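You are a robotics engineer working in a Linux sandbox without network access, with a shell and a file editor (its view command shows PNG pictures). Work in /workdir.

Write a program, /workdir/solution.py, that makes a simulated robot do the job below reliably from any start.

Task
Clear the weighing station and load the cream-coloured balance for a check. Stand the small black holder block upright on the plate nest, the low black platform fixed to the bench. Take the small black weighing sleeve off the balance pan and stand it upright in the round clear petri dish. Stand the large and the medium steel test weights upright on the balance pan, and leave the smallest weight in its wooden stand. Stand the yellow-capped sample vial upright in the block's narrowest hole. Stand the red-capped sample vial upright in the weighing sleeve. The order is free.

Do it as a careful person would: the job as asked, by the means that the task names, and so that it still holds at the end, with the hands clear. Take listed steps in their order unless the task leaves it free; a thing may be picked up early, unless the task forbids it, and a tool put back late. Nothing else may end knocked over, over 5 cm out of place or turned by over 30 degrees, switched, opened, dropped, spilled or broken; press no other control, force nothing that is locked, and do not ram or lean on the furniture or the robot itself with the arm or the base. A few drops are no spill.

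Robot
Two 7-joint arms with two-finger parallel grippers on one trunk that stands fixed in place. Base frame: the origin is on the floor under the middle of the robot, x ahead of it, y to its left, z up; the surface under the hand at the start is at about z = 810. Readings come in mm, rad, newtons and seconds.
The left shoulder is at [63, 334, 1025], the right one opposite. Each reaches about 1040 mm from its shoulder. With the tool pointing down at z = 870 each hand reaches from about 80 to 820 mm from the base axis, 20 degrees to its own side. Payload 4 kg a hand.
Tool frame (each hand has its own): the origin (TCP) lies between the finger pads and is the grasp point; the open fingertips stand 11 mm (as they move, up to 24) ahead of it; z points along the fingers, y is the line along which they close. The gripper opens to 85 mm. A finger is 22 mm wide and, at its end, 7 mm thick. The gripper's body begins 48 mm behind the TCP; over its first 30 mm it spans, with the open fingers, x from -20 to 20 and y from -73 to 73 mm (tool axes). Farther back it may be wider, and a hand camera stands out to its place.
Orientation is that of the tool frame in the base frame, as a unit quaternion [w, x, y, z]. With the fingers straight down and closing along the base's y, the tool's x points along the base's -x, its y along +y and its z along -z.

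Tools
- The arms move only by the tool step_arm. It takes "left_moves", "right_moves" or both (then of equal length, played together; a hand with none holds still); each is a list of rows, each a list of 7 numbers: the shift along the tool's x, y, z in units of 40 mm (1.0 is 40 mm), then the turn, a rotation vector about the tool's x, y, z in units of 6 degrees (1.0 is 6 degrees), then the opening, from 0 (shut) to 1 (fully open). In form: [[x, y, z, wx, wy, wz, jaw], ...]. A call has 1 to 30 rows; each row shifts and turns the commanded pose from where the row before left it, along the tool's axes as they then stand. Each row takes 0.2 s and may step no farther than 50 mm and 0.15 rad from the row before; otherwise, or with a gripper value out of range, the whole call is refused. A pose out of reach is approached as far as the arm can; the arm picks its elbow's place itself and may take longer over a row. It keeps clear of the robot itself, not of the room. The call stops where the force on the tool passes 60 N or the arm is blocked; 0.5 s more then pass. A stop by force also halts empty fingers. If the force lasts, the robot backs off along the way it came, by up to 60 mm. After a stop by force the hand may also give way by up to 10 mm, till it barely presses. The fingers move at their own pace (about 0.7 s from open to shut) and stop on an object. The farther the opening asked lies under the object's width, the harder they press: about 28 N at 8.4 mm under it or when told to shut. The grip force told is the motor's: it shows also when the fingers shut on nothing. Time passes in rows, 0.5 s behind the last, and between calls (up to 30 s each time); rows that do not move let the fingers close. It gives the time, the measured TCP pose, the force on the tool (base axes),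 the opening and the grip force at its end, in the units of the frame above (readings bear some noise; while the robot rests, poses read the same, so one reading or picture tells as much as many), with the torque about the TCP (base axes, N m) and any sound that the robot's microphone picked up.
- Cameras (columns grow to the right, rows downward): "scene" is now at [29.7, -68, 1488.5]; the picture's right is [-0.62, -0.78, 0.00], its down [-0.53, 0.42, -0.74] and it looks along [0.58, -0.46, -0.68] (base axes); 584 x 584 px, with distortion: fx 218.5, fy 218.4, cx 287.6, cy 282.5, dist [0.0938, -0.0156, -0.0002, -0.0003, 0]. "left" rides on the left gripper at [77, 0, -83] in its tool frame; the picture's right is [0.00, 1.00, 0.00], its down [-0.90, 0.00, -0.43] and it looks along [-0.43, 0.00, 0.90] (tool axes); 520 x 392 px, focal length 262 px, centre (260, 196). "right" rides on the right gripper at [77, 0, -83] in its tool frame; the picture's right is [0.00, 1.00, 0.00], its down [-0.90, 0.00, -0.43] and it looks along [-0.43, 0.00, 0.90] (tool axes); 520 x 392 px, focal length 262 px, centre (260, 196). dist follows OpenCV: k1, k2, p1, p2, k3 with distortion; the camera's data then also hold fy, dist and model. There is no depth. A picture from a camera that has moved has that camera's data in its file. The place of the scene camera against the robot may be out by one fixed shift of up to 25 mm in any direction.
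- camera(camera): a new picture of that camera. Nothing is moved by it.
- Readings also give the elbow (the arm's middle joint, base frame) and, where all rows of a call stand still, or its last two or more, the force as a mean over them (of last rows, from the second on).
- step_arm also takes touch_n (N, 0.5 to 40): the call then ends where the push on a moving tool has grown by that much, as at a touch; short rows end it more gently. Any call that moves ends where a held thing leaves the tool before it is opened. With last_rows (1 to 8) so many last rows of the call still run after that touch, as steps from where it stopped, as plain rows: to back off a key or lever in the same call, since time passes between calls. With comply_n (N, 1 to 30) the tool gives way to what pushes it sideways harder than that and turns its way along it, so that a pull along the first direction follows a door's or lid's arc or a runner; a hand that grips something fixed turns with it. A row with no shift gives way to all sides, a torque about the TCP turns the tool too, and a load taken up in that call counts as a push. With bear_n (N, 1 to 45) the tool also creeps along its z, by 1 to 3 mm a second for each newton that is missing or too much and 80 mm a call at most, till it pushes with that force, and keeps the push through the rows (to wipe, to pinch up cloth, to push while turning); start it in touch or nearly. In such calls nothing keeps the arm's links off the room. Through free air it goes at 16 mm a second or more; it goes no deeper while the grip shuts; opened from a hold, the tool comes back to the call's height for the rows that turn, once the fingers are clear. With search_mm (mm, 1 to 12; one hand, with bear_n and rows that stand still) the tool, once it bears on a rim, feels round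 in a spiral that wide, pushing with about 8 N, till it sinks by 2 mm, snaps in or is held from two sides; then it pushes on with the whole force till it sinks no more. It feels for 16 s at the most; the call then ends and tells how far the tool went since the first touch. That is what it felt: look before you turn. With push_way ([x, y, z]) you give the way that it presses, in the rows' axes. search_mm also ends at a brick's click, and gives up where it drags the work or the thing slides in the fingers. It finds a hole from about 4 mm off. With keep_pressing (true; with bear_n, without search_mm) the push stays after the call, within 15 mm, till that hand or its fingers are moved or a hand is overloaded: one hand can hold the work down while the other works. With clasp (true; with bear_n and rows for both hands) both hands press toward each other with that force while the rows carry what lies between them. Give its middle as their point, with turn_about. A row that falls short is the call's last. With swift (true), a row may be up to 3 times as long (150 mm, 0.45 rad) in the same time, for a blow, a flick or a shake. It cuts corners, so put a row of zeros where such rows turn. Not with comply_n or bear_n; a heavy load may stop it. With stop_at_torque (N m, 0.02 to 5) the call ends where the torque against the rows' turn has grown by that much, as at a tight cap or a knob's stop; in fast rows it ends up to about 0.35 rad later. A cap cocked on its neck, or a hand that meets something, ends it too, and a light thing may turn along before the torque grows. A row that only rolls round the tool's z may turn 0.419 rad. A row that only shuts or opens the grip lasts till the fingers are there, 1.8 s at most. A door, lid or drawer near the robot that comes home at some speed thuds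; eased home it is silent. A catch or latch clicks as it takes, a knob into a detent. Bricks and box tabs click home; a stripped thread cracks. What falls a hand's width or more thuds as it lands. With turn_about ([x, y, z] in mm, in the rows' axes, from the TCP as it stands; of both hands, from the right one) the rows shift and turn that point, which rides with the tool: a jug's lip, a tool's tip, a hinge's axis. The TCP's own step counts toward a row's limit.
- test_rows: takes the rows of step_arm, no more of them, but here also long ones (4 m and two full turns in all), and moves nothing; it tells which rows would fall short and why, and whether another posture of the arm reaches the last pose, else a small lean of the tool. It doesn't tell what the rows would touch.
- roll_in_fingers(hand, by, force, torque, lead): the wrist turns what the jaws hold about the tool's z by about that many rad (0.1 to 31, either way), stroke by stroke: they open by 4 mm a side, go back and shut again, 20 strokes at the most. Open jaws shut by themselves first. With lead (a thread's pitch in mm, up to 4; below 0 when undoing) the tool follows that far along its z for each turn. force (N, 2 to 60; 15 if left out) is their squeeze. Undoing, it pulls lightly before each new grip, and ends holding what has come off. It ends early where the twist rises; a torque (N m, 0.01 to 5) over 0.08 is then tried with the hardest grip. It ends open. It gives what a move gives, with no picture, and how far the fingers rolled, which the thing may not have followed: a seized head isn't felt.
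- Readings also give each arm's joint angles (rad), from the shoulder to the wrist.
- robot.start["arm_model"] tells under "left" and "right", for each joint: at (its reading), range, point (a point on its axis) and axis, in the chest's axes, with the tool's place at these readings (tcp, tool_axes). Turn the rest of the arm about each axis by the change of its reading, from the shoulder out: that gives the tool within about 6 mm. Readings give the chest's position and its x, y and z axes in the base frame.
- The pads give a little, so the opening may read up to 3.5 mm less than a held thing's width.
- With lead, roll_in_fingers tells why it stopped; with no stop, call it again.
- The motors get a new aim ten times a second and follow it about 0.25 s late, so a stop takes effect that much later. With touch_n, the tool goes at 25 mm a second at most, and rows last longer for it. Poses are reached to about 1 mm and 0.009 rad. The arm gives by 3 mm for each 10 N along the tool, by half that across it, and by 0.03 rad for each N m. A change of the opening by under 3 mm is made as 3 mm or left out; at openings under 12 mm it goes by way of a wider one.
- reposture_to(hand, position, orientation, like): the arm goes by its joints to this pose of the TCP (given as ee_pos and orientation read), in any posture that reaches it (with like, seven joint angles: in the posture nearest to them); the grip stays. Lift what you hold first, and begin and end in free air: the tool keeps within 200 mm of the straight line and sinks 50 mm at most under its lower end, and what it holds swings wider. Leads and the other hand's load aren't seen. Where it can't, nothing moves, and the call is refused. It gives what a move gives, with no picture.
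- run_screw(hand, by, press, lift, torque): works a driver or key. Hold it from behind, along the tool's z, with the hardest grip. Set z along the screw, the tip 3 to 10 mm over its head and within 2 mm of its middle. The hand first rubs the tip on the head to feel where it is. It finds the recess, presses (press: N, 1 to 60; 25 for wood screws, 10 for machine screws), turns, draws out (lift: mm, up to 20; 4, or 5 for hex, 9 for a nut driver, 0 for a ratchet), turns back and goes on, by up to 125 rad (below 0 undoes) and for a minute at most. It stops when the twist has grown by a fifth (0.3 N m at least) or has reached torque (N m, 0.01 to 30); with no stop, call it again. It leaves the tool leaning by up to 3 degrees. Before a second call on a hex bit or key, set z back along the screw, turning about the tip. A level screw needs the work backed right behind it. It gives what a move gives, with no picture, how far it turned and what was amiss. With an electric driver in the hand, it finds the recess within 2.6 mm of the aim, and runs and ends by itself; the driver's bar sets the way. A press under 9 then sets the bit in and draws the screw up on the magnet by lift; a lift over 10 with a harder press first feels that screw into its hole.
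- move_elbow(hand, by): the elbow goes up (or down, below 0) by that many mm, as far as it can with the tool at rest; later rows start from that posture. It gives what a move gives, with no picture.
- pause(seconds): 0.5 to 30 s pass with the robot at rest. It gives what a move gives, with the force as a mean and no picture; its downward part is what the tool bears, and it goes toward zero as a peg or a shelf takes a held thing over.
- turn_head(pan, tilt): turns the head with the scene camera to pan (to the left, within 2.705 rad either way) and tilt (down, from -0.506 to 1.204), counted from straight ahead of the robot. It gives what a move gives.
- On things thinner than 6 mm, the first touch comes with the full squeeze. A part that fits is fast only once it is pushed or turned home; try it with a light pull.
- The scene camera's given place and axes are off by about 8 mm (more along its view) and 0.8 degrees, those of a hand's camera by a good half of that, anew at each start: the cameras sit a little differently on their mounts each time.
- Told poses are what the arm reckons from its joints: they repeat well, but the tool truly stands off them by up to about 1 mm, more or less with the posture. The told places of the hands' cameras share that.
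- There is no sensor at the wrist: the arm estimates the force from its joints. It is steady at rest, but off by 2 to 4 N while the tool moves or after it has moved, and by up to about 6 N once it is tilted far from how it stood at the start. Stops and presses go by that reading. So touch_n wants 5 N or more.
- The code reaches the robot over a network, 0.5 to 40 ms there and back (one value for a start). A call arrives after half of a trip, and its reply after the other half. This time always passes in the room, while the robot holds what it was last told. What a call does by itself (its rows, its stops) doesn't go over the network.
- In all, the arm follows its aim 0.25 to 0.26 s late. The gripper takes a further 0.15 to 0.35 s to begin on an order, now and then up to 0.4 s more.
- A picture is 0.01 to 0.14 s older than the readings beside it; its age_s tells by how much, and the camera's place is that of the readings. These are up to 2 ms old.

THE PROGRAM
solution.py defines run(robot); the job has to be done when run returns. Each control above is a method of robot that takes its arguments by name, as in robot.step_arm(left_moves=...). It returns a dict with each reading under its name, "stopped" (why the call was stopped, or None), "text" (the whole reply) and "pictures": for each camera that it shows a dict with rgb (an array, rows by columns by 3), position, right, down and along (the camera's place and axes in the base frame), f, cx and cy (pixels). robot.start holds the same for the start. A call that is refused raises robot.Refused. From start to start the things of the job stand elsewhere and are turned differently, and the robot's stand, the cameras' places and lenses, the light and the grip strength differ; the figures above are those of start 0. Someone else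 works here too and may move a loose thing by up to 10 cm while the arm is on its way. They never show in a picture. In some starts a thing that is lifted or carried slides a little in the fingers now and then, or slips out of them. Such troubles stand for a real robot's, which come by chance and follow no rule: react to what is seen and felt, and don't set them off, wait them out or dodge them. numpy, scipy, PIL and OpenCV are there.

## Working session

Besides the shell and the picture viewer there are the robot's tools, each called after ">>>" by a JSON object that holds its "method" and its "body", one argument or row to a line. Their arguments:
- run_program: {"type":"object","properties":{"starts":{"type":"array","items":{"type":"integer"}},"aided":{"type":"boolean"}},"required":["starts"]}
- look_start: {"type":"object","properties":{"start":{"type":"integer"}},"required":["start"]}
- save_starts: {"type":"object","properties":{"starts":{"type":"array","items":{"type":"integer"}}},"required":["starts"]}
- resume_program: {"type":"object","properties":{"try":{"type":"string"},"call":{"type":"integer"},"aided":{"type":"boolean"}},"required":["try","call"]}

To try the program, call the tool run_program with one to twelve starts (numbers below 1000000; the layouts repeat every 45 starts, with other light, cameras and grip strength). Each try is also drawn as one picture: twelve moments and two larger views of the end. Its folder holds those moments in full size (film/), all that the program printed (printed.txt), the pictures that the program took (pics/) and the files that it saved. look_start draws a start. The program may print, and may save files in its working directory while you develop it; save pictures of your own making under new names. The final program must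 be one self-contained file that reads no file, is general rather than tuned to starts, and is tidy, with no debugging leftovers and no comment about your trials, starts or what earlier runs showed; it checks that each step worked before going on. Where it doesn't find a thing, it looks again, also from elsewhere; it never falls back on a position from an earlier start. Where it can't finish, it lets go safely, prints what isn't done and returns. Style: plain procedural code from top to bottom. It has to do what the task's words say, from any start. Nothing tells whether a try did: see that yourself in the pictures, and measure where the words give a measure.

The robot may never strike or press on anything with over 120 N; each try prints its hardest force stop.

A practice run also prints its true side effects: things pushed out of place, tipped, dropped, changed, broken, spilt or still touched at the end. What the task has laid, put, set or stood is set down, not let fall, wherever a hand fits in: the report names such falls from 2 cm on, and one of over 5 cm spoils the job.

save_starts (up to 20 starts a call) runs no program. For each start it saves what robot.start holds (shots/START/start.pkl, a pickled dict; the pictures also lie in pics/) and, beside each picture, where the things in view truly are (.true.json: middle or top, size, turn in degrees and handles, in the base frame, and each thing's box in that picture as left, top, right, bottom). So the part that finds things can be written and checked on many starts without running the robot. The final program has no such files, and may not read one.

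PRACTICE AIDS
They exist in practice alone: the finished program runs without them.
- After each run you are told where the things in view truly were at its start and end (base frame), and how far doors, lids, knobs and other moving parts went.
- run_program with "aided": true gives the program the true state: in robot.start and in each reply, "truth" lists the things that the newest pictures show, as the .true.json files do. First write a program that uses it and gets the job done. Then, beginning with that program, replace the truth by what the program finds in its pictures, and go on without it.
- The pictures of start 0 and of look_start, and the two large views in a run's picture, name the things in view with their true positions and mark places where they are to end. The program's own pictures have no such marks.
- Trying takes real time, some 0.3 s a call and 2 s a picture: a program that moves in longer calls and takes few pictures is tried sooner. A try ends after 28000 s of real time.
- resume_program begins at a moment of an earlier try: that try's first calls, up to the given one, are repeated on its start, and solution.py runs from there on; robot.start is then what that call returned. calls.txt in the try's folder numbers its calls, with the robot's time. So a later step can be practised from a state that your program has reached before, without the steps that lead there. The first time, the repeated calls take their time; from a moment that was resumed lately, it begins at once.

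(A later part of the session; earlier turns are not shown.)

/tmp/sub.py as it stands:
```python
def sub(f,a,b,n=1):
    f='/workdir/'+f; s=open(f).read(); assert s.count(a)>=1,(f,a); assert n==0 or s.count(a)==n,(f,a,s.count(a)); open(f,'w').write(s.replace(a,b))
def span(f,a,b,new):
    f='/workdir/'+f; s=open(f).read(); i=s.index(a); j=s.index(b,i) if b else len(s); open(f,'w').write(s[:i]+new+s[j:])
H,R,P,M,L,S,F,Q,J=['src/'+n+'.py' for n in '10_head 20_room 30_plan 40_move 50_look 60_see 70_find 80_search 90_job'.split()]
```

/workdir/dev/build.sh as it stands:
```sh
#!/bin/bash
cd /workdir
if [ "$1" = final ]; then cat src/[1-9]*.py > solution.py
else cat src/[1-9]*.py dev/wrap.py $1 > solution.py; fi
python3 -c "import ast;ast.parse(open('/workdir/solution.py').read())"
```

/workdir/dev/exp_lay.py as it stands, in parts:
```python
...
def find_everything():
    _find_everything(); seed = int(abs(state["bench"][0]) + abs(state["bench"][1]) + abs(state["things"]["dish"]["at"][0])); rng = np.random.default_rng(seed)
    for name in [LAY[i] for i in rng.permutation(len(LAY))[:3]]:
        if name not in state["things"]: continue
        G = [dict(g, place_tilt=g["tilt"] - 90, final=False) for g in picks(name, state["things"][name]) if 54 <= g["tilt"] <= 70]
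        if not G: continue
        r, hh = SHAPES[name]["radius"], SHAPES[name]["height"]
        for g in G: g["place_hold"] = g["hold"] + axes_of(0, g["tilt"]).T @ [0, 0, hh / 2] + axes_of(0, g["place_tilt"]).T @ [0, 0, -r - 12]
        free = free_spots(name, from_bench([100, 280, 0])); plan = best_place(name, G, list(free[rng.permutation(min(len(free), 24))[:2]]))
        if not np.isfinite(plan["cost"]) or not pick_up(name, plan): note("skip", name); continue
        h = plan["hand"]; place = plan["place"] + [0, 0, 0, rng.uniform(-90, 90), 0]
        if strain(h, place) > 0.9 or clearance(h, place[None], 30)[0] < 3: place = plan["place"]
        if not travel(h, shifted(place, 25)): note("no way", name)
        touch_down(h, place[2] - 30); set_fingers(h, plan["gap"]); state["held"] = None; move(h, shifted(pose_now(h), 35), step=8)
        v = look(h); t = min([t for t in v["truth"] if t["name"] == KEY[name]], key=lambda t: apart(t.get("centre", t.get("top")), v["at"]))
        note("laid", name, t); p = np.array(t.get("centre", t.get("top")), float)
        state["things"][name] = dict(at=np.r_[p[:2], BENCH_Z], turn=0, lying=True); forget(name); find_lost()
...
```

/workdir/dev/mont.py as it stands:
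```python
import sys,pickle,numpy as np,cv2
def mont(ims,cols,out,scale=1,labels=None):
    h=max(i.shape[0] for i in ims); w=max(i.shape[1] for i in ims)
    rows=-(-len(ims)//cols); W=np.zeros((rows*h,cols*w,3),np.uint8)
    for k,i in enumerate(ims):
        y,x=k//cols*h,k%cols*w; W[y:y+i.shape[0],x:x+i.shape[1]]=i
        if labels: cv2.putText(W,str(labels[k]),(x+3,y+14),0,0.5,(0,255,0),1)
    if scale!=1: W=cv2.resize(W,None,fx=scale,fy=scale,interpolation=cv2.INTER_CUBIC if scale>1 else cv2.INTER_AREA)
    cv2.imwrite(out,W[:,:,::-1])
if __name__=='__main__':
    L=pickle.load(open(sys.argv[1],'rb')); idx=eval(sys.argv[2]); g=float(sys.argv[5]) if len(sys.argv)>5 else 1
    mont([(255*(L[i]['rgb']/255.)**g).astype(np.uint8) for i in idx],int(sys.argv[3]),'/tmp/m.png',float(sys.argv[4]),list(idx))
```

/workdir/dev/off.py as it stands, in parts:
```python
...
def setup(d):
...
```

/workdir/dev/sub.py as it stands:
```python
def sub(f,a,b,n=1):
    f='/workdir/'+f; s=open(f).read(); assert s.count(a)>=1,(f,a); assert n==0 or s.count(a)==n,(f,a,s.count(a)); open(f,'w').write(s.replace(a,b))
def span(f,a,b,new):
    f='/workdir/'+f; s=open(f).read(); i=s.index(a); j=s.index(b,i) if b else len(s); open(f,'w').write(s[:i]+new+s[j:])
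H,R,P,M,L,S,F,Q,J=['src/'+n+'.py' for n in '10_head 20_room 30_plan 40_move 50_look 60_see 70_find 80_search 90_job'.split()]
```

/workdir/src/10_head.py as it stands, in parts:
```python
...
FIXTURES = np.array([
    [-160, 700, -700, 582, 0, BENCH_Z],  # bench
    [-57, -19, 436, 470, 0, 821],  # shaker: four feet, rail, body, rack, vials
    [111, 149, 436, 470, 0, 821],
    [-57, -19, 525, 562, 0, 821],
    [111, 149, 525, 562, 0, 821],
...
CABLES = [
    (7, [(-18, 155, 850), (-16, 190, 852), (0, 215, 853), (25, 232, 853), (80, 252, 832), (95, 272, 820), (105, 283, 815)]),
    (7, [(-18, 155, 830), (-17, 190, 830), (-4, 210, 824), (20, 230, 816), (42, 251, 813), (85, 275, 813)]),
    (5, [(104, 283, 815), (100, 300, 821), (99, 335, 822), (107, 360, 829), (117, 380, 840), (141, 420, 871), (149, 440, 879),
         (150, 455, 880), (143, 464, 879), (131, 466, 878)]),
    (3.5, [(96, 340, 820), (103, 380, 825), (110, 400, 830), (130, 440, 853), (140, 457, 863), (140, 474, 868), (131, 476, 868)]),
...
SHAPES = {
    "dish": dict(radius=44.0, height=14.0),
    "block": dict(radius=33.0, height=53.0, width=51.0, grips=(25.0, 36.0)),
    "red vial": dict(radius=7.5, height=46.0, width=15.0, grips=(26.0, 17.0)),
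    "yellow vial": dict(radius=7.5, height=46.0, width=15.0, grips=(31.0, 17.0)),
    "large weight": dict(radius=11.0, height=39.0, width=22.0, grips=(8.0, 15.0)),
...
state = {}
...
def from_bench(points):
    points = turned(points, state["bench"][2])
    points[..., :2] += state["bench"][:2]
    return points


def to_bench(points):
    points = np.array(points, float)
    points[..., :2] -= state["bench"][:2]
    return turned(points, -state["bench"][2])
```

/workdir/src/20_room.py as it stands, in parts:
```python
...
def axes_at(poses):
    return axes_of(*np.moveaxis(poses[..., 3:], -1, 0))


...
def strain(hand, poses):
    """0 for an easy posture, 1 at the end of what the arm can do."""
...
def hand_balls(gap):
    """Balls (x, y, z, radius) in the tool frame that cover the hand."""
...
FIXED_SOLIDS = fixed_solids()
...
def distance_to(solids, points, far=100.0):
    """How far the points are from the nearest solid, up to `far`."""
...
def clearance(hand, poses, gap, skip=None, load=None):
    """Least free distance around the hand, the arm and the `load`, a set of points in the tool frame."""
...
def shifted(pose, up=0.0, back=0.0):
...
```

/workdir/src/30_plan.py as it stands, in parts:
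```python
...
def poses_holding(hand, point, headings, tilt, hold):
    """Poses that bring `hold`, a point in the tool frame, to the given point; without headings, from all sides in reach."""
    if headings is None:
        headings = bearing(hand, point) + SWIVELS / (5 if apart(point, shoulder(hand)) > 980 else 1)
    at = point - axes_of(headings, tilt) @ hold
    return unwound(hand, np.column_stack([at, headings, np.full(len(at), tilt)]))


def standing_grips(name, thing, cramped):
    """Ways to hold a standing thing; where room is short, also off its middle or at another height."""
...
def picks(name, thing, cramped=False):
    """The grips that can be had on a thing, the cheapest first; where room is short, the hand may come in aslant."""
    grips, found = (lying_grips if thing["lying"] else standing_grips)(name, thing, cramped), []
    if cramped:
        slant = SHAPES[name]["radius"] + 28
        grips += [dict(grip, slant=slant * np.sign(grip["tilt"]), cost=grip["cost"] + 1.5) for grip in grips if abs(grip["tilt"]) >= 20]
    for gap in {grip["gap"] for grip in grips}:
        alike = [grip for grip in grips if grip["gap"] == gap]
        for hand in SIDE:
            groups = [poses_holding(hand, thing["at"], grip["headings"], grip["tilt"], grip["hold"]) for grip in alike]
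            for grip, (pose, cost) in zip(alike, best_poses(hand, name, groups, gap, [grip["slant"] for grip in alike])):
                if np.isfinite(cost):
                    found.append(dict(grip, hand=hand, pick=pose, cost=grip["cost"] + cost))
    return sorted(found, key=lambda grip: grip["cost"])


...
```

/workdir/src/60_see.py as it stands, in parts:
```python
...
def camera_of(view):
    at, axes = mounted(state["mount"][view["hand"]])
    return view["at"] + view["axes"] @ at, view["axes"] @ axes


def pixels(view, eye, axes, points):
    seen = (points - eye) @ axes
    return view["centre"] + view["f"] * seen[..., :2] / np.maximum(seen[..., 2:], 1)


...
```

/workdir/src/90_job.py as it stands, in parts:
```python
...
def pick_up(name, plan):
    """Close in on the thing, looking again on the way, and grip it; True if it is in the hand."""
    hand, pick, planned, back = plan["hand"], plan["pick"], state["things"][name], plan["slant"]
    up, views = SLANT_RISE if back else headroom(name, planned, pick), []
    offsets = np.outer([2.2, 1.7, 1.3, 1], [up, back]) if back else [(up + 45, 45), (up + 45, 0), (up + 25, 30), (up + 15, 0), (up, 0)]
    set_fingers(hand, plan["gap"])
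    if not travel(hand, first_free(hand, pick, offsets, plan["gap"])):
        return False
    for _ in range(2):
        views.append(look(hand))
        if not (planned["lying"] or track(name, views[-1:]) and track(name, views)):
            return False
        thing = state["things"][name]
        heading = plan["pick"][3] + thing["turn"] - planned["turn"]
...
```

View /tmp/m.png

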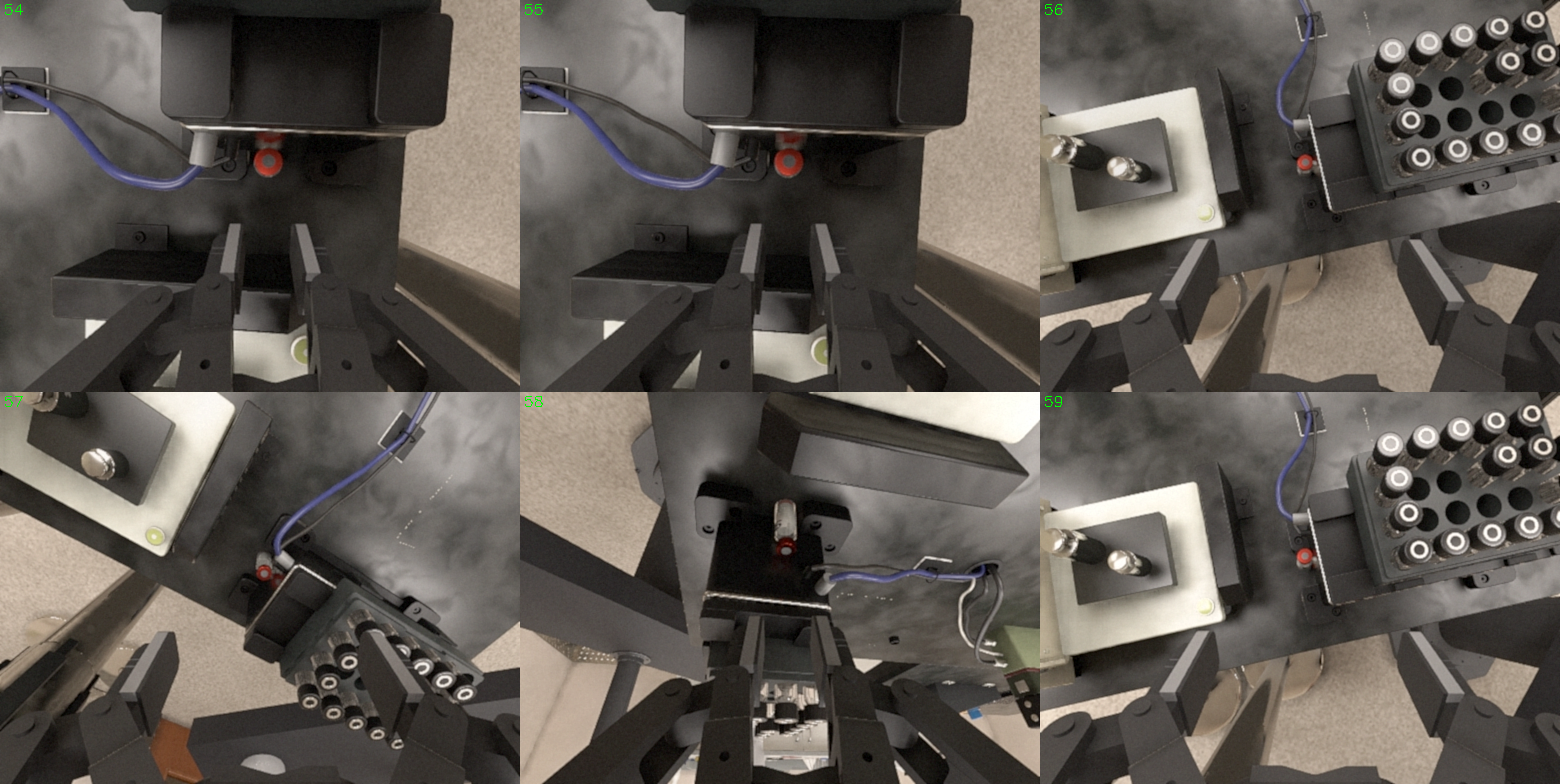

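```bash
cd /workdir && cat dev/off.py | head -60; cat dev/offplan.py; cat dev/cab.py | head -40
```

```text
import sys,time; sys.path.insert(0,'/workdir/dev')
from data import *
from mont import mont
exec(''.join(open(f).read() for f in sorted(glob.glob('/workdir/src/[1-8]*.py'))))
np.set_printoptions(suppress=True,precision=2,linewidth=200)
NAMES = {"vial holder block": "block", "weighing sleeve": "sleeve", "petri dish": "dish", "hundred gram test weight": "large weight", "fifty gram test weight": "medium weight"}
def truth_of(v):
    if 'T' in v: return v['T']
    out={}
    for t in v['truth'] or []:
        n=NAMES.get(t['name']); p=np.array(t.get('centre',t.get('top',[0,0,0])),float)
        if t['name']=='sample vial':
            b=to_bench(p)
            if b[1]<-185 and b[0]<-80: continue
            uv=pixels(v,*camera_of(v),p+[0,0,20*(t.get('tilt',0)<45)])
            if not(12<uv[0]<508 and 12<uv[1]<380): continue
            w=12 if t.get('tilt',0)>45 else 7
            pa=layers_of(v)[max(int(uv[1])-w,0):int(uv[1])+w+1,max(int(uv[0])-w,0):int(uv[0])+w+1]; pa=pa-np.median(layers_of(v)[::9,::9],(0,1))
            r,y=np.percentile(pa[...,1],85),np.percentile(pa[...,2],85)
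            if max(r,y)<.12: continue
            n='red vial' if r>y else 'yellow vial'
        if n:
            z=t['foot_top_z'][0] if 'foot_top_z' in t else p[2]-(3 if n=='sleeve' else 4)
            out[n]=np.r_[p[:2],z,t['yaw'],t.get('tilt',0)]
    v['T']=out
    return out
def setup(d):
    D=load(d); state.clear(); V=D['shots']
    state.update({'bench':D['bench'],'mount':{},'things':{},'held':None,'failed':[],'parked':{'left':False,'right':False},'finger views':{},'D':D})
    for h in SIDE:
        rgb=np.ascontiguousarray(cv2.imread(f'{d}/pics/000_{h}.png')[:,:,::-1])
        state['finger views'][h]=[dict(hand=h,rgb=rgb,gap=85.2,f=V[0]['f'],centre=V[0]['centre'])]+[v for v in V[:18] if v['hand']==h and v['gap']>84.6]; calibrate(h)
    for v in V:
        if 'load' not in v:
            v['load']=None
            c=[t for t in v['truth'] if v['held'] and t['name']==KEY[v['held']]]
            if c:
                t=min(c,key=lambda t:np.linalg.norm(np.array(t.get('centre',t.get('top')))-v['at'])); p=t.get('centre',t.get('top'))
                v['load']=(corners_of(v['held'],dict(at=np.r_[p[:2],t.get('foot_top_z',[p[2]-3])[0]],turn=t['yaw'],lying=False))-v['at'])@v['axes']
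    return V
def overlay(v,name,place,half=40,size=256,g=.7,dots=True):
    eye,axes=camera_of(v); o=OUTLINES[name]; p=np.array(place[:3]); p=p+[0,0,AXIS_HEIGHT.get(name,0)]
    P=o[:,:3]@outline_axes(name,np.array([place[3]]),(eye-p)[None])[0].T+p; uv=pixels(v,eye,axes,P); c=uv.mean(0); k=size/2/(half*v['f']/((P.mean(0)-eye)@axes[:,2]))
    im=cv2.warpAffine(v['rgb'],np.array([[k,0,size/2-k*c[0]],[0,k,size/2-k*c[1]]]),(size,size),flags=cv2.INTER_CUBIC); im=(255*(im/255.)**g).astype(np.uint8)
    for q,r in zip((uv-c)*k+size/2,o) if dots else []: cv2.circle(im,tuple(int(round(a*4)) for a in q),4,{-1:(0,160,255),0:(0,255,0),1:(255,60,255),2:(255,255,0),3:(255,0,0),4:(255,255,255)}[int(r[7])],-1,cv2.LINE_AA,2)
    return im
import sys,time; sys.path.insert(0,'/workdir/dev')
from layouts import layout
exec(''.join(open('/workdir/src/'+f).read() for f in ['10_head.py','20_room.py','30_plan.py']))
np.set_printoptions(suppress=True,precision=1,linewidth=200)
NM={'block':'block','sleeve':'sleeve','w100':'large weight','w50':'medium weight','yellow':'yellow vial','red':'red vial','dish':'dish'}
def setup(s):
    L=layout(s); state.update(bench=np.r_[L['nest'][0][:2],L['nest'][1]],things={},failed=[])
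    for k,n in NM.items():
        if k in L: state['things'][n]=dict(at=np.r_[L[k][0][:2],PAN_Z if k=='sleeve' else BENCH_Z],turn=L[k][1],lying=False)
    if 'dish' not in L: state['things']['dish']=dict(at=from_bench([250,50,810]),turn=0,lying=False)
    if 'sleeve' not in L: state['things']['sleeve']=dict(at=from_bench([*PAN,PAN_Z]),turn=0,lying=False)
if __name__=='__main__':
  for s in eval(sys.argv[1]):
    setup(s); T=state['things']; out=[]; t0=time.time(); state['tries']={n:0 for n in SHAPES}
    for _ in range(12):
        n,p=next_carry()
        if n is None: break
        th=T.pop(n); load=(corners_of(n,th)-p['pick'][:3])@axes_of(*p['pick'][3:])
        r=route(p['hand'],shifted(p['pick'],15),shifted(p['place'],50),SHAPES[n]['width'],load)
        if p['cost']>2.5 or r is None: out.append(f"{n[:3]}:{p['hand'][0]}{p['pick'][4]:.0f}/{p['cost']:.1f}"+('' if p['final'] else 'R')+(' NOROUTE' if r is None else ''))
        T[n]=dict(at=p['target'],turn=th['turn']+p['place'][3]-p['pick'][3],lying=False)
    out+=['FAIL '+n for n in T if not in_place(n)]
    if out: print(s,int(state['bench'][2]),' '.join(out),'%.0fs'%(time.time()-t0),flush=True)
exec(open('/workdir/dev/off.py').read())
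sets=[]
for d in ['020_start42','027_start1','027_start19','027_start2']:
    V=setup('/workdir/runs/'+d); seen=[]
    for v in V:
        eye,axes=camera_of(v)
        if v['held'] or any(np.linalg.norm(eye-e)<40 for e in seen): continue
        seen.append(eye); sets.append((state['bench'].copy(),eye,axes,v,cv2.GaussianBlur(layers_of(v)[...,0],(0,0),.6),open_area(v)))
def plane(y,xs,zs):
    X,Z=np.meshgrid(xs,zs); tot=0*X; n=0*X; sq=0*X
    for b,eye,axes,v,g,op in sets:
        state['bench']=b; P=from_bench(np.dstack([X,0*X+y,Z])); 
        if np.linalg.norm(P.mean((0,1))-eye)>330: continue
        uv=pixels(v,eye,axes,P); t=unit(pixels(v,eye,axes,P+turned([0,1,0],b[2]))-uv); nn=t[...,::-1]*[1,-1]*(3.2*v['f']/np.linalg.norm(P-eye,axis=-1))[...,None]
        w=sample(op,uv)*~hidden(eye,P); a,c,m=sample(g,uv+nn),sample(g,uv-nn),sample(g,uv)
        r=np.maximum(abs(m-(a+c)/2)-abs(a-c)/2,0); tot+=w*r/(r+.1); n+=w
    return tot/(n+3)
ims=[];lab=[]
for y in (170,190,210,230,250,270,300,330,360,380,400,420,440,455):
    x0=-40 if y<235 else 30 if y<280 else 70
    xs=np.arange(x0,x0+100,1.); zs=np.arange(895,808,-1.); s=plane(y,xs,zs); pk=[]; t=cv2.GaussianBlur(s.astype(np.float32),(0,0),.8)
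    ims.append(cv2.resize(cv2.applyColorMap(np.clip(t*700,0,255).astype(np.uint8),cv2.COLORMAP_INFERNO)[...,::-1],None,fx=2,fy=2)); lab.append('y%d x%d'%(y,x0))
    for _ in range(4):
        r,c=np.unravel_index(t.argmax(),t.shape); pk.append('(%d,%d) %.2f'%(xs[c],zs[r],t[r,c])); t[max(r-7,0):r+8,max(c-4,0):c+5]=0
    print(y,*pk)
mont(ims,7,'/tmp/m.png',1,lab)
```

```bash
cd /workdir && cat > /tmp/a.py <<'E'
exec(open('/workdir/dev/off.py').read())
V=setup('/workdir/runs/028_start42')
th=dict(at=from_bench([138.8,491.7,810]),turn=0,lying=False)
for W in (0,1):
    state['things']={'red vial':th}
    if W: state['things'].update({'medium weight':dict(at=from_bench([275.4,474,868]),turn=0,lying=False),'large weight':dict(at=from_bench([314,454,868]),turn=0,lying=False)})
    G=picks('red vial',th,True)
    for g in G[:14]: print(W,g['hand'],to_bench(g['pick'][:3]),g['pick'][3]-state['bench'][2],g['tilt'],'slant',g['slant'],'cost %.1f'%g['cost'],g['hold'],'room',clearance(g['hand'],g['pick'][None],24,'red vial'),strain(g['hand'],g['pick']))
# draw fixtures in the views
ims=[]
for i in (54,56,57,58,61):
    v=V[i]; eye,axes=camera_of(v); im=cv2.resize((255*(v['rgb']/255.)**.6).astype(np.uint8),None,fx=2,fy=2)
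    for x0,x1,y0,y1,b,t in FIXTURES[[2,4,6,9]]:
        c=np.array([[x0,y0,t],[x1,y0,t],[x1,y1,t],[x0,y1,t]]); uv=pixels(v,eye,axes,from_bench(c))*2+.5
        cv2.polylines(im,[np.round(uv).astype(np.int32)],True,(0,255,0),1)
    for r,pts in CABLES[2:4]:
        uv=pixels(v,eye,axes,from_bench(np.array(pts,float)))*2+.5; cv2.polylines(im,[np.round(uv).astype(np.int32)],False,(255,255,0),1)
    ims.append(im)
mont([ims[0],ims[1],ims[3],ims[4]],2,'/tmp/m.png',1,['54','56','58','61'])
E
python3 /tmp/a.py
```

```text
0 left [155.43 495.35 853.28] -167.61261259859913 30 slant 0 cost 22.4 [-6.9  0.  46. ] room [1.22] 0.7229631087526873
0 left [155.43 495.35 853.28] 12.387387401400865 -30 slant 0 cost 23.2 [ 6.9  0.  46. ] room [1.22] 0.0
0 left [153.15 494.85 857.87] -167.61261259859913 22 slant 0 cost 23.3 [-4.31  0.   49.89] room [1.02] 0.6497530949502823
0 left [153.15 494.85 857.87] 12.387387401400872 -22 slant 0 cost 24.2 [ 4.31  0.   49.89] room [1.02] 0.0
1 left [155.43 495.35 853.28] -167.61261259859913 30 slant 0 cost 22.4 [-6.9  0.  46. ] room [1.22] 0.7229631087526873
1 left [155.43 495.35 853.28] 12.387387401400865 -30 slant 0 cost 23.2 [ 6.9  0.  46. ] room [1.22] 0.0
1 left [153.15 494.85 857.87] -167.61261259859913 22 slant 0 cost 23.3 [-4.31  0.   49.89] room [1.02] 0.6497530949502823
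1 left [153.15 494.85 857.87] 12.387387401400872 -22 slant 0 cost 24.2 [ 4.31  0.   49.89] room [1.02] 0.0
```

View /tmp/m.png

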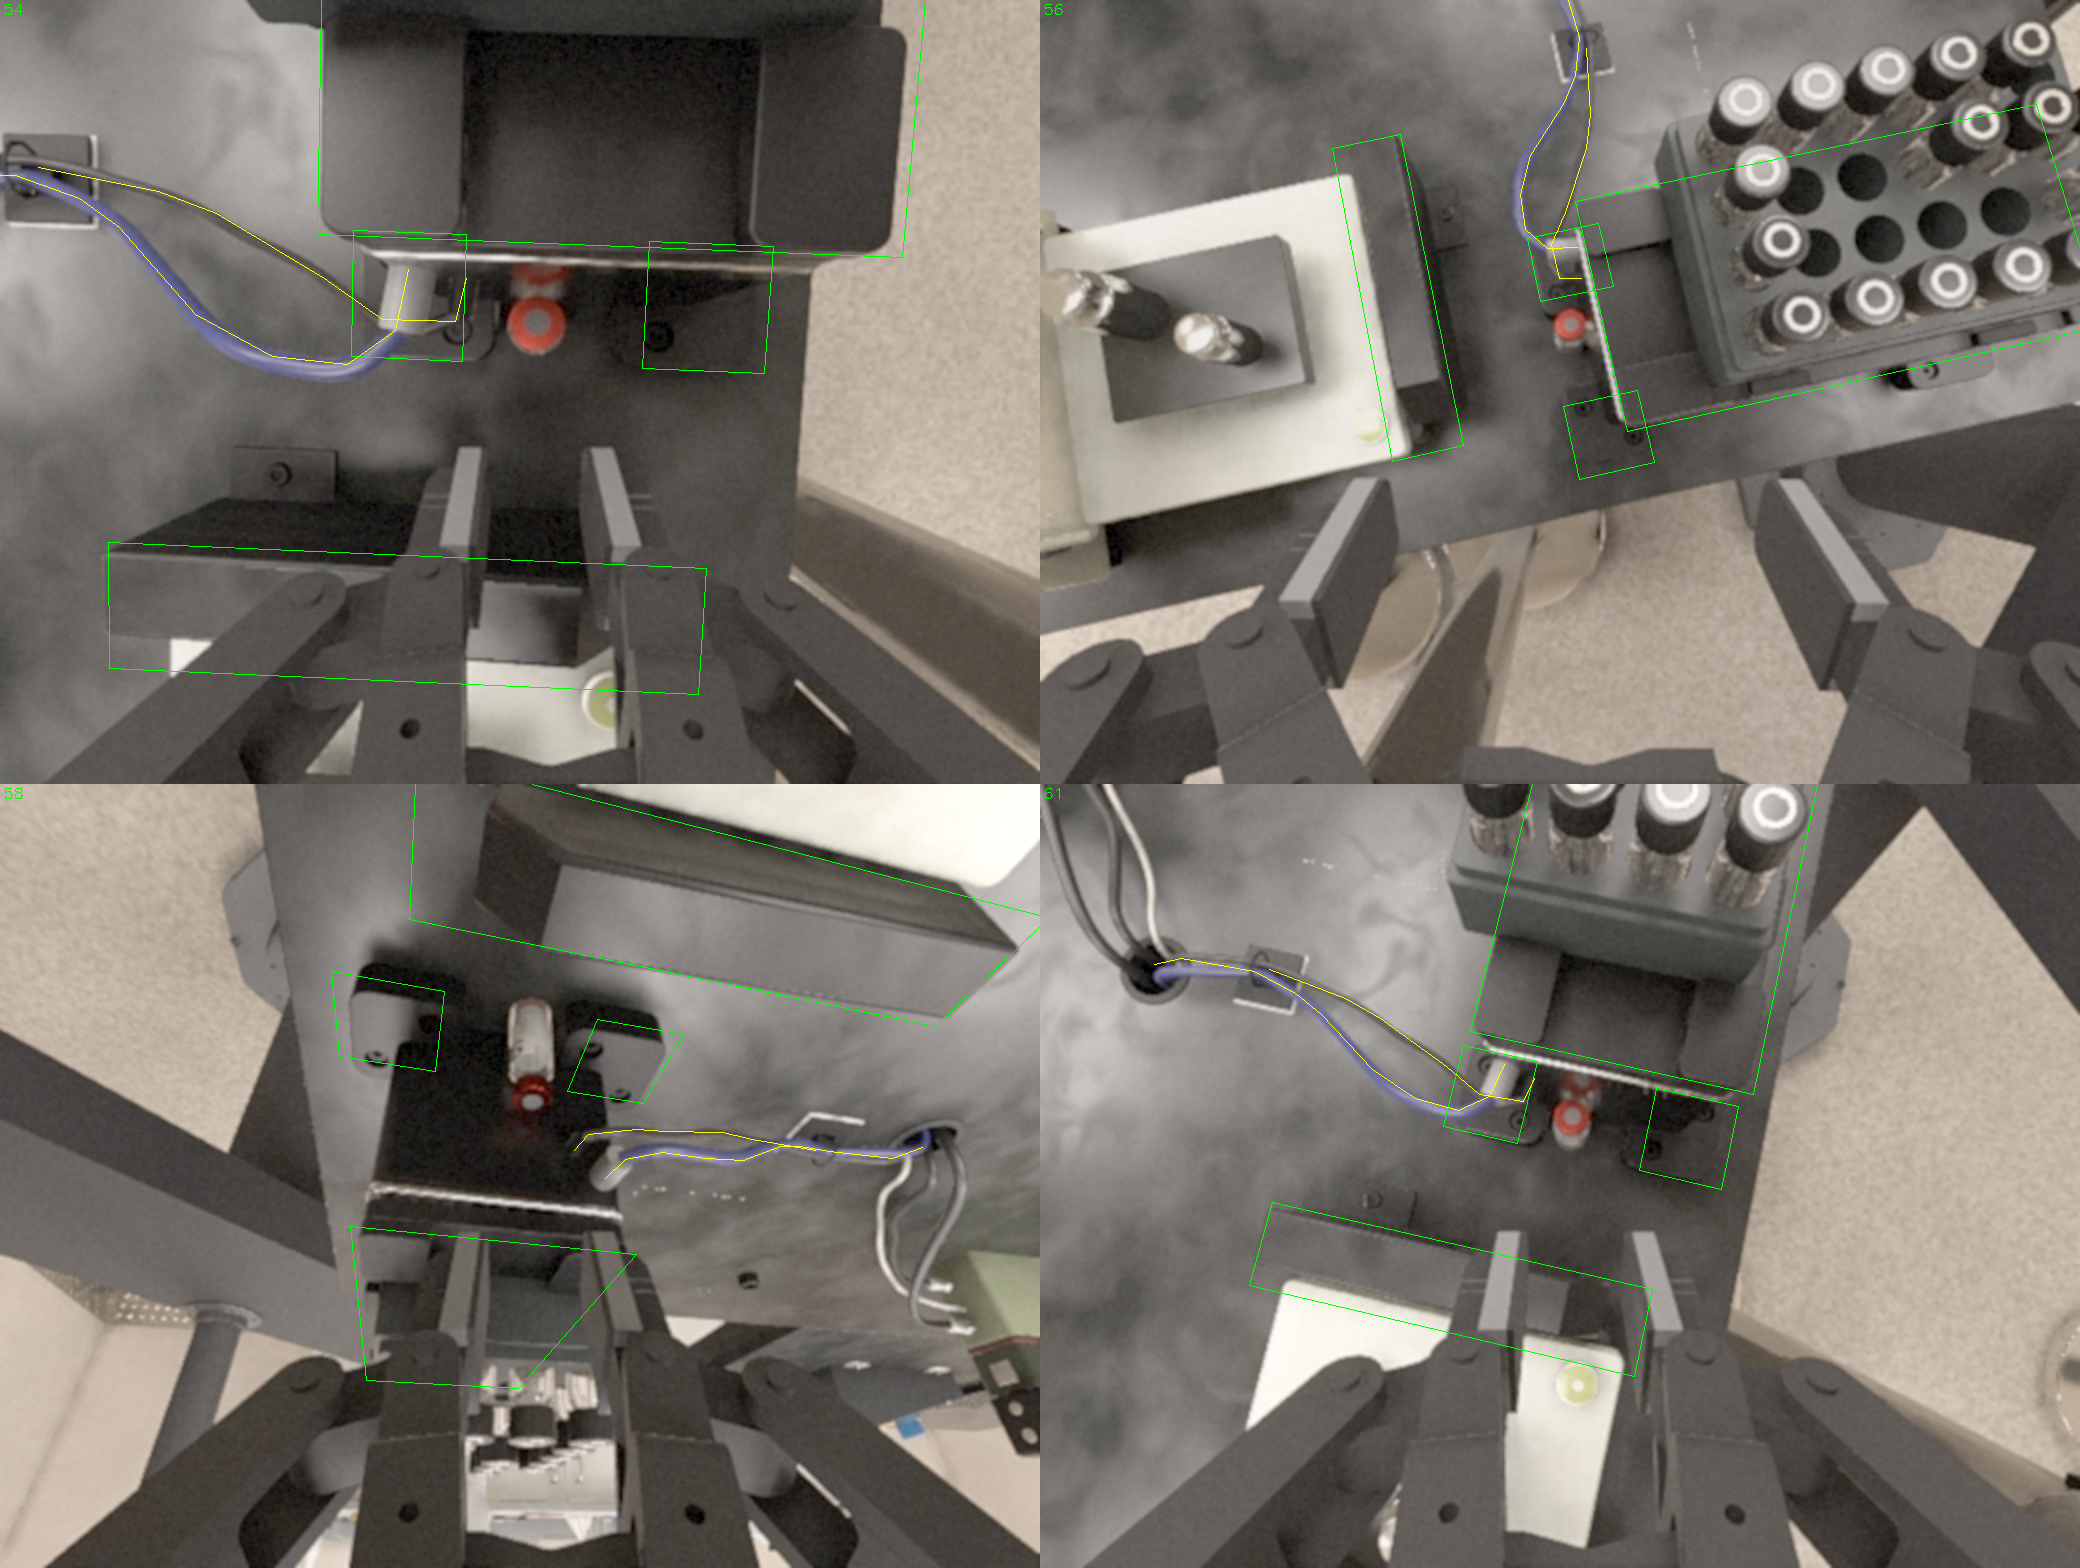

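```bash
cd /workdir && cat > /tmp/a.py <<'E'
exec(open('/workdir/dev/off.py').read())
V=setup('/workdir/runs/028_start42')
th=dict(at=from_bench([138.8,491.7,810]),turn=0,lying=False)
state['things']={'red vial':th}
B=hand_balls(24)
for g in standing_grips('red vial',th,True):
    if g['tilt']<22 or g['tilt']>54: continue
    p=poses_holding('left',th['at'],np.array([state['bench'][2]+180]),g['tilt'],g['hold'])[0]
    out=[]
    for up,back in ((0,0),(6,0),(19,0),(35,0),(14,15),(14,25)):
        q=shifted(p,up,back); c=q[:3]+B[:,:3]@axes_at(q).T; d=distance_to(FIXED_SOLIDS,c)-B[:,3]; i=d.argmin(); out.append('%.1f(%d)'%(d[i],i))
    print(g['tilt'],'c%.1f'%g['cost'],to_bench(p[:3]),'strain %.2f'%strain('left',p),*out)
print(np.c_[np.arange(len(B)),B])
E
python3 /tmp/a.py
```

```text
22 c0.1 [143.3  491.7  862.37] strain 0.77 -5.8(19) -5.4(19) -3.5(0) -3.5(0) 0.5(16) 7.9(16)
22 c0.4 [143.3  491.7  857.87] strain 0.77 -8.0(22) -5.8(19) -4.2(17) -3.5(0) 1.2(17) 9.8(16)
22 c2.0 [153.49 491.7  857.87] strain 0.77 -0.2(19) -0.2(19) -2.5(17) 1.5(16) 9.9(16) 9.8(11)
22 c1.0 [148.39 491.7  857.87] strain 0.77 -4.0(18) -4.3(18) -4.2(17) -0.8(0) 5.8(17) 13.6(11)
22 c0.6 [143.3  491.7  853.37] strain 0.77 -8.0(22) -8.0(22) -4.2(17) -3.5(0) 2.0(17) 10.8(17)
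22 c2.2 [153.49 491.7  853.37] strain 0.78 0.6(19) -0.2(19) -2.5(17) -3.0(16) 11.0(17) 6.8(11)
22 c1.2 [148.39 491.7  853.37] strain 0.77 -3.8(22) -4.3(18) -4.2(17) -3.0(16) 6.3(17) 11.3(11)
30 c0.0 [144.8  491.7  862.28] strain 0.81 -5.5(18) -4.1(18) -3.5(0) -3.5(0) -0.9(16) 7.0(16)
30 c0.3 [144.8  491.7  857.78] strain 0.82 -5.1(18) -5.5(18) -4.2(17) -3.5(0) 1.6(17) 8.2(16)
30 c1.9 [155.83 491.7  857.78] strain 0.82 3.0(18) 1.6(17) -1.7(16) 3.2(17) 9.1(16) 2.5(39)
30 c0.9 [150.31 491.7  857.78] strain 0.82 -2.2(18) -2.2(18) -4.2(17) -1.0(0) 4.8(16) 7.0(39)
30 c0.5 [144.8  491.7  853.28] strain 0.82 -4.0(22) -5.5(18) -4.2(17) -3.5(0) 1.9(17) 9.6(39)
30 c2.1 [155.83 491.7  853.28] strain 0.82 4.1(19) 3.0(18) -1.5(17) -0.8(16) 8.7(39) -0.0(39)
30 c1.1 [150.31 491.7  853.28] strain 0.82 -1.0(0) -2.2(18) -4.2(17) -1.0(0) 6.8(17) 4.7(39)
38 c0.0 [146.19 491.7  861.68] strain 0.84 -9.7(39) -9.3(39) -5.9(39) -3.5(0) -21.7(39) -30.5(39)
38 c0.3 [146.19 491.7  857.18] strain 0.84 -9.7(39) -9.7(39) -7.4(39) -3.5(0) -23.2(39) -32.6(39)
38 c0.5 [146.19 491.7  852.68] strain 0.85 -9.7(39) -9.7(39) -8.6(39) -3.5(0) -24.3(39) -34.1(39)
38 c2.1 [157.74 491.7  852.68] strain 0.85 -21.3(39) -21.3(39) -19.8(39) -12.7(39) -35.6(39) -45.0(39)
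38 c1.1 [151.97 491.7  852.68] strain 0.85 -15.5(39) -15.5(39) -14.2(39) -7.9(39) -30.0(39) -39.6(39)
46 c0.1 [147.43 491.7  860.58] strain 0.85 -43.1(39) -43.1(39) -43.1(39) -42.1(39) -58.0(39) -58.0(39)
46 c0.4 [147.43 491.7  856.08] strain 0.86 -43.1(39) -43.1(39) -43.1(39) -43.0(39) -58.0(39) -58.0(39)
46 c0.6 [147.43 491.7  851.58] strain 0.86 -43.1(39) -43.1(39) -43.1(39) -43.1(39) -58.0(39) -58.0(39)
46 c2.2 [159.21 491.7  851.58] strain 0.85 -54.8(39) -54.8(39) -54.8(39) -54.8(39) -58.0(39) -58.0(39)
46 c1.2 [153.32 491.7  851.58] strain 0.86 -49.0(39) -49.0(39) -49.0(39) -49.0(39) -58.0(39) -58.0(39)
54 c0.3 [148.51 491.7  859.01] strain 0.85 -58.0(39) -58.0(39) -58.0(39) -58.0(39) -58.0(39) -58.0(39)
54 c0.6 [148.51 491.7  854.51] strain 0.85 -58.0(39) -58.0(39) -58.0(39) -58.0(39) -58.0(39) -58.0(39)
54 c0.8 [148.51 491.7  850.01] strain 0.85 -58.0(39) -58.0(39) -58.0(39) -58.0(39) -58.0(39) -58.0(39)
54 c2.4 [160.18 491.7  850.01] strain 0.84 -58.0(39) -58.0(39) -58.0(39) -58.0(39) -58.0(39) -58.0(39)
54 c1.4 [154.35 491.7  850.01] strain 0.85 -58.0(39) -58.0(39) -58.0(39) -58.0(39) -58.0(39) -58.0(39)
[[   0.      7.5    15.3    20.64    3.5 ]
 [   1.      7.     16.     11.14    4.2 ]
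 [   2.      6.     17.5    -1.86    5.5 ]
 [   3.      6.     21.    -15.86    8.  ]
 [   4.     12.     15.    -49.93    9.  ]
 [   5.      0.     20.    -76.     22.  ]
 [   6.      0.     37.5   -26.86    8.  ]
 [   7.      0.     57.    -69.67    9.  ]
 [   8.      0.     47.25  -48.26    8.5 ]
 [   9.     -7.5    15.3    20.64    3.5 ]
 [  10.     -7.     16.     11.14    4.2 ]
 [  11.     -6.     17.5    -1.86    5.5 ]
 [  12.     -6.     21.    -15.86    8.  ]
 [  13.    -12.     15.    -49.93    9.  ]
 [  14.     62.     22.   -158.     28.  ]
 [  15.    -36.     10.   -103.     22.  ]
 [  16.      7.5   -15.3    20.64    3.5 ]
 [  17.      7.    -16.     11.14    4.2 ]
 [  18.      6.    -17.5    -1.86    5.5 ]
 [  19.      6.    -21.    -15.86    8.  ]
 [  20.     12.    -15.    -49.93    9.  ]
 [  21.      0.    -20.    -76.     22.  ]
 [  22.      0.    -37.5   -26.86    8.  ]
 [  23.      0.    -57.    -69.67    9.  ]
 [  24.      0.    -47.25  -48.26    8.5 ]
 [  25.     -7.5   -15.3    20.64    3.5 ]
 [  26.     -7.    -16.     11.14    4.2 ]
 [  27.     -6.    -17.5    -1.86    5.5 ]
 [  28.     -6.    -21.    -15.86    8.  ]
 [  29.    -12.    -15.    -49.93    9.  ]
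 [  30.     62.    -22.   -158.     28.  ]
 [  31.    -36.    -10.   -103.     22.  ]
 [  32.     83.      0.    -97.     26.  ]
 [  33.     50.      0.   -100.     24.  ]
 [  34.      0.      0.   -103.     42.  ]
 [  35.      0.      0.   -140.     40.  ]
 [  36.      0.      0.   -180.     40.  ]
 [  37.      0.      0.   -220.     44.  ]
 [  38.      0.      0.   -262.     50.  ]
 [  39.      0.      0.   -309.5    58.  ]]
```

```bash
cd /workdir && python3 - <<'E'
exec(open('dev/sub.py').read())
sub(P,'''        slant = SHAPES[name]["radius"] + 28
        grips += [dict(grip, slant=slant * np.sign(grip["tilt"]), cost=grip["cost"] + 1.5) for grip in grips if abs(grip["tilt"]) >= 20]
''','''        grips += [dict(grip, slant=back * np.sign(grip["tilt"]), cost=grip["cost"] + 1.5)
                  for grip in grips if abs(grip["tilt"]) >= 20 for back in (14, SHAPES[name]["radius"] + 28)]
''')
sub(J,'''    offsets = np.outer([2.2, 1.7, 1.3, 1], [up, back]) if back else [(up + 45, 45), (up + 45, 0), (up + 25, 30), (up + 15, 0), (up, 0)]
''','''    offsets = [(up + 45, 45), (up + 45, 0), (up + 25, 30), (up + 15, 0), (up, 0)]
    if back:
        offsets = [(up + 45, back), (2.2 * up, 2.2 * back), (up + 25, back), (1.5 * up, 1.5 * back), (up, back)]
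''')
E
cat > /tmp/a.py <<'E'
exec(open('/workdir/dev/off.py').read())
V=setup('/workdir/runs/028_start42')
th=dict(at=from_bench([138.8,491.7,810]),turn=0,lying=False)
for W in (1,):
    state['things']={'red vial':th}
    if W: state['things'].update({'medium weight':dict(at=from_bench([275.4,474,868]),turn=0,lying=False),'large weight':dict(at=from_bench([314,454,868]),turn=0,lying=False)})
    G=picks('red vial',th,True)
    for g in G[:14]: print(W,g['hand'],to_bench(g['pick'][:3]),g['pick'][3]-state['bench'][2],g['tilt'],'slant',g['slant'],'cost %.1f'%g['cost'],g['hold'],'room',clearance(g['hand'],g['pick'][None],24,'red vial'),strain(g['hand'],g['pick']))
E
python3 /tmp/a.py
```

```text
1 left [155.81 492.41 853.28] -177.61261259859913 30 slant 14 cost 8.0 [-6.9  0.  46. ] room [3.87] 0.8026044193024282
1 left [155.81 492.41 857.78] -177.61261259859913 30 slant 14 cost 8.0 [-9.15  0.   49.9 ] room [3.8] 0.79943412975718
1 left [153.48 492.31 853.37] -177.61261259859913 22 slant 14 cost 10.7 [-2.63  0.   45.72] room [1.58] 0.7531177255807295
1 left [153.15 494.85 857.87] -167.61261259859913 22 slant 14 cost 10.9 [-4.31  0.   49.89] room [1.02] 0.6497530949502823
1 left [155.43 495.35 857.78] 12.387387401400865 -30 slant -14 cost 11.1 [ 9.15  0.   49.9 ] room [1.22] 0.0
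1 left [155.43 495.35 853.28] 12.387387401400865 -30 slant -14 cost 11.4 [ 6.9  0.  46. ] room [1.22] 0.0
1 left [153.15 494.85 857.87] 12.387387401400872 -22 slant -14 cost 11.9 [ 4.31  0.   49.89] room [1.02] 0.0
1 left [153.15 494.85 853.37] 12.387387401400872 -22 slant -14 cost 12.0 [ 2.63  0.   45.72] room [1.02] 0.0
1 left [155.43 495.35 853.28] -167.61261259859913 30 slant 0 cost 22.4 [-6.9  0.  46. ] room [1.22] 0.7229631087526873
1 left [155.43 495.35 853.28] 12.387387401400865 -30 slant 0 cost 23.2 [ 6.9  0.  46. ] room [1.22] 0.0
1 left [153.15 494.85 857.87] -167.61261259859913 22 slant 0 cost 23.3 [-4.31  0.   49.89] room [1.02] 0.6497530949502823
1 left [153.15 494.85 857.87] 12.387387401400872 -22 slant 0 cost 24.2 [ 4.31  0.   49.89] room [1.02] 0.0
```

```bash
cd /workdir && sed -i 's/for name in \[LAY\[i\] for i in rng.permutation(len(LAY))\[:3\]\]:/for name in ["block"] + [LAY[i] for i in rng.permutation(len(LAY))[:2]]:/' dev/exp_lay.py && dev/build.sh dev/exp_lay.py
```

```text
(no output)
```

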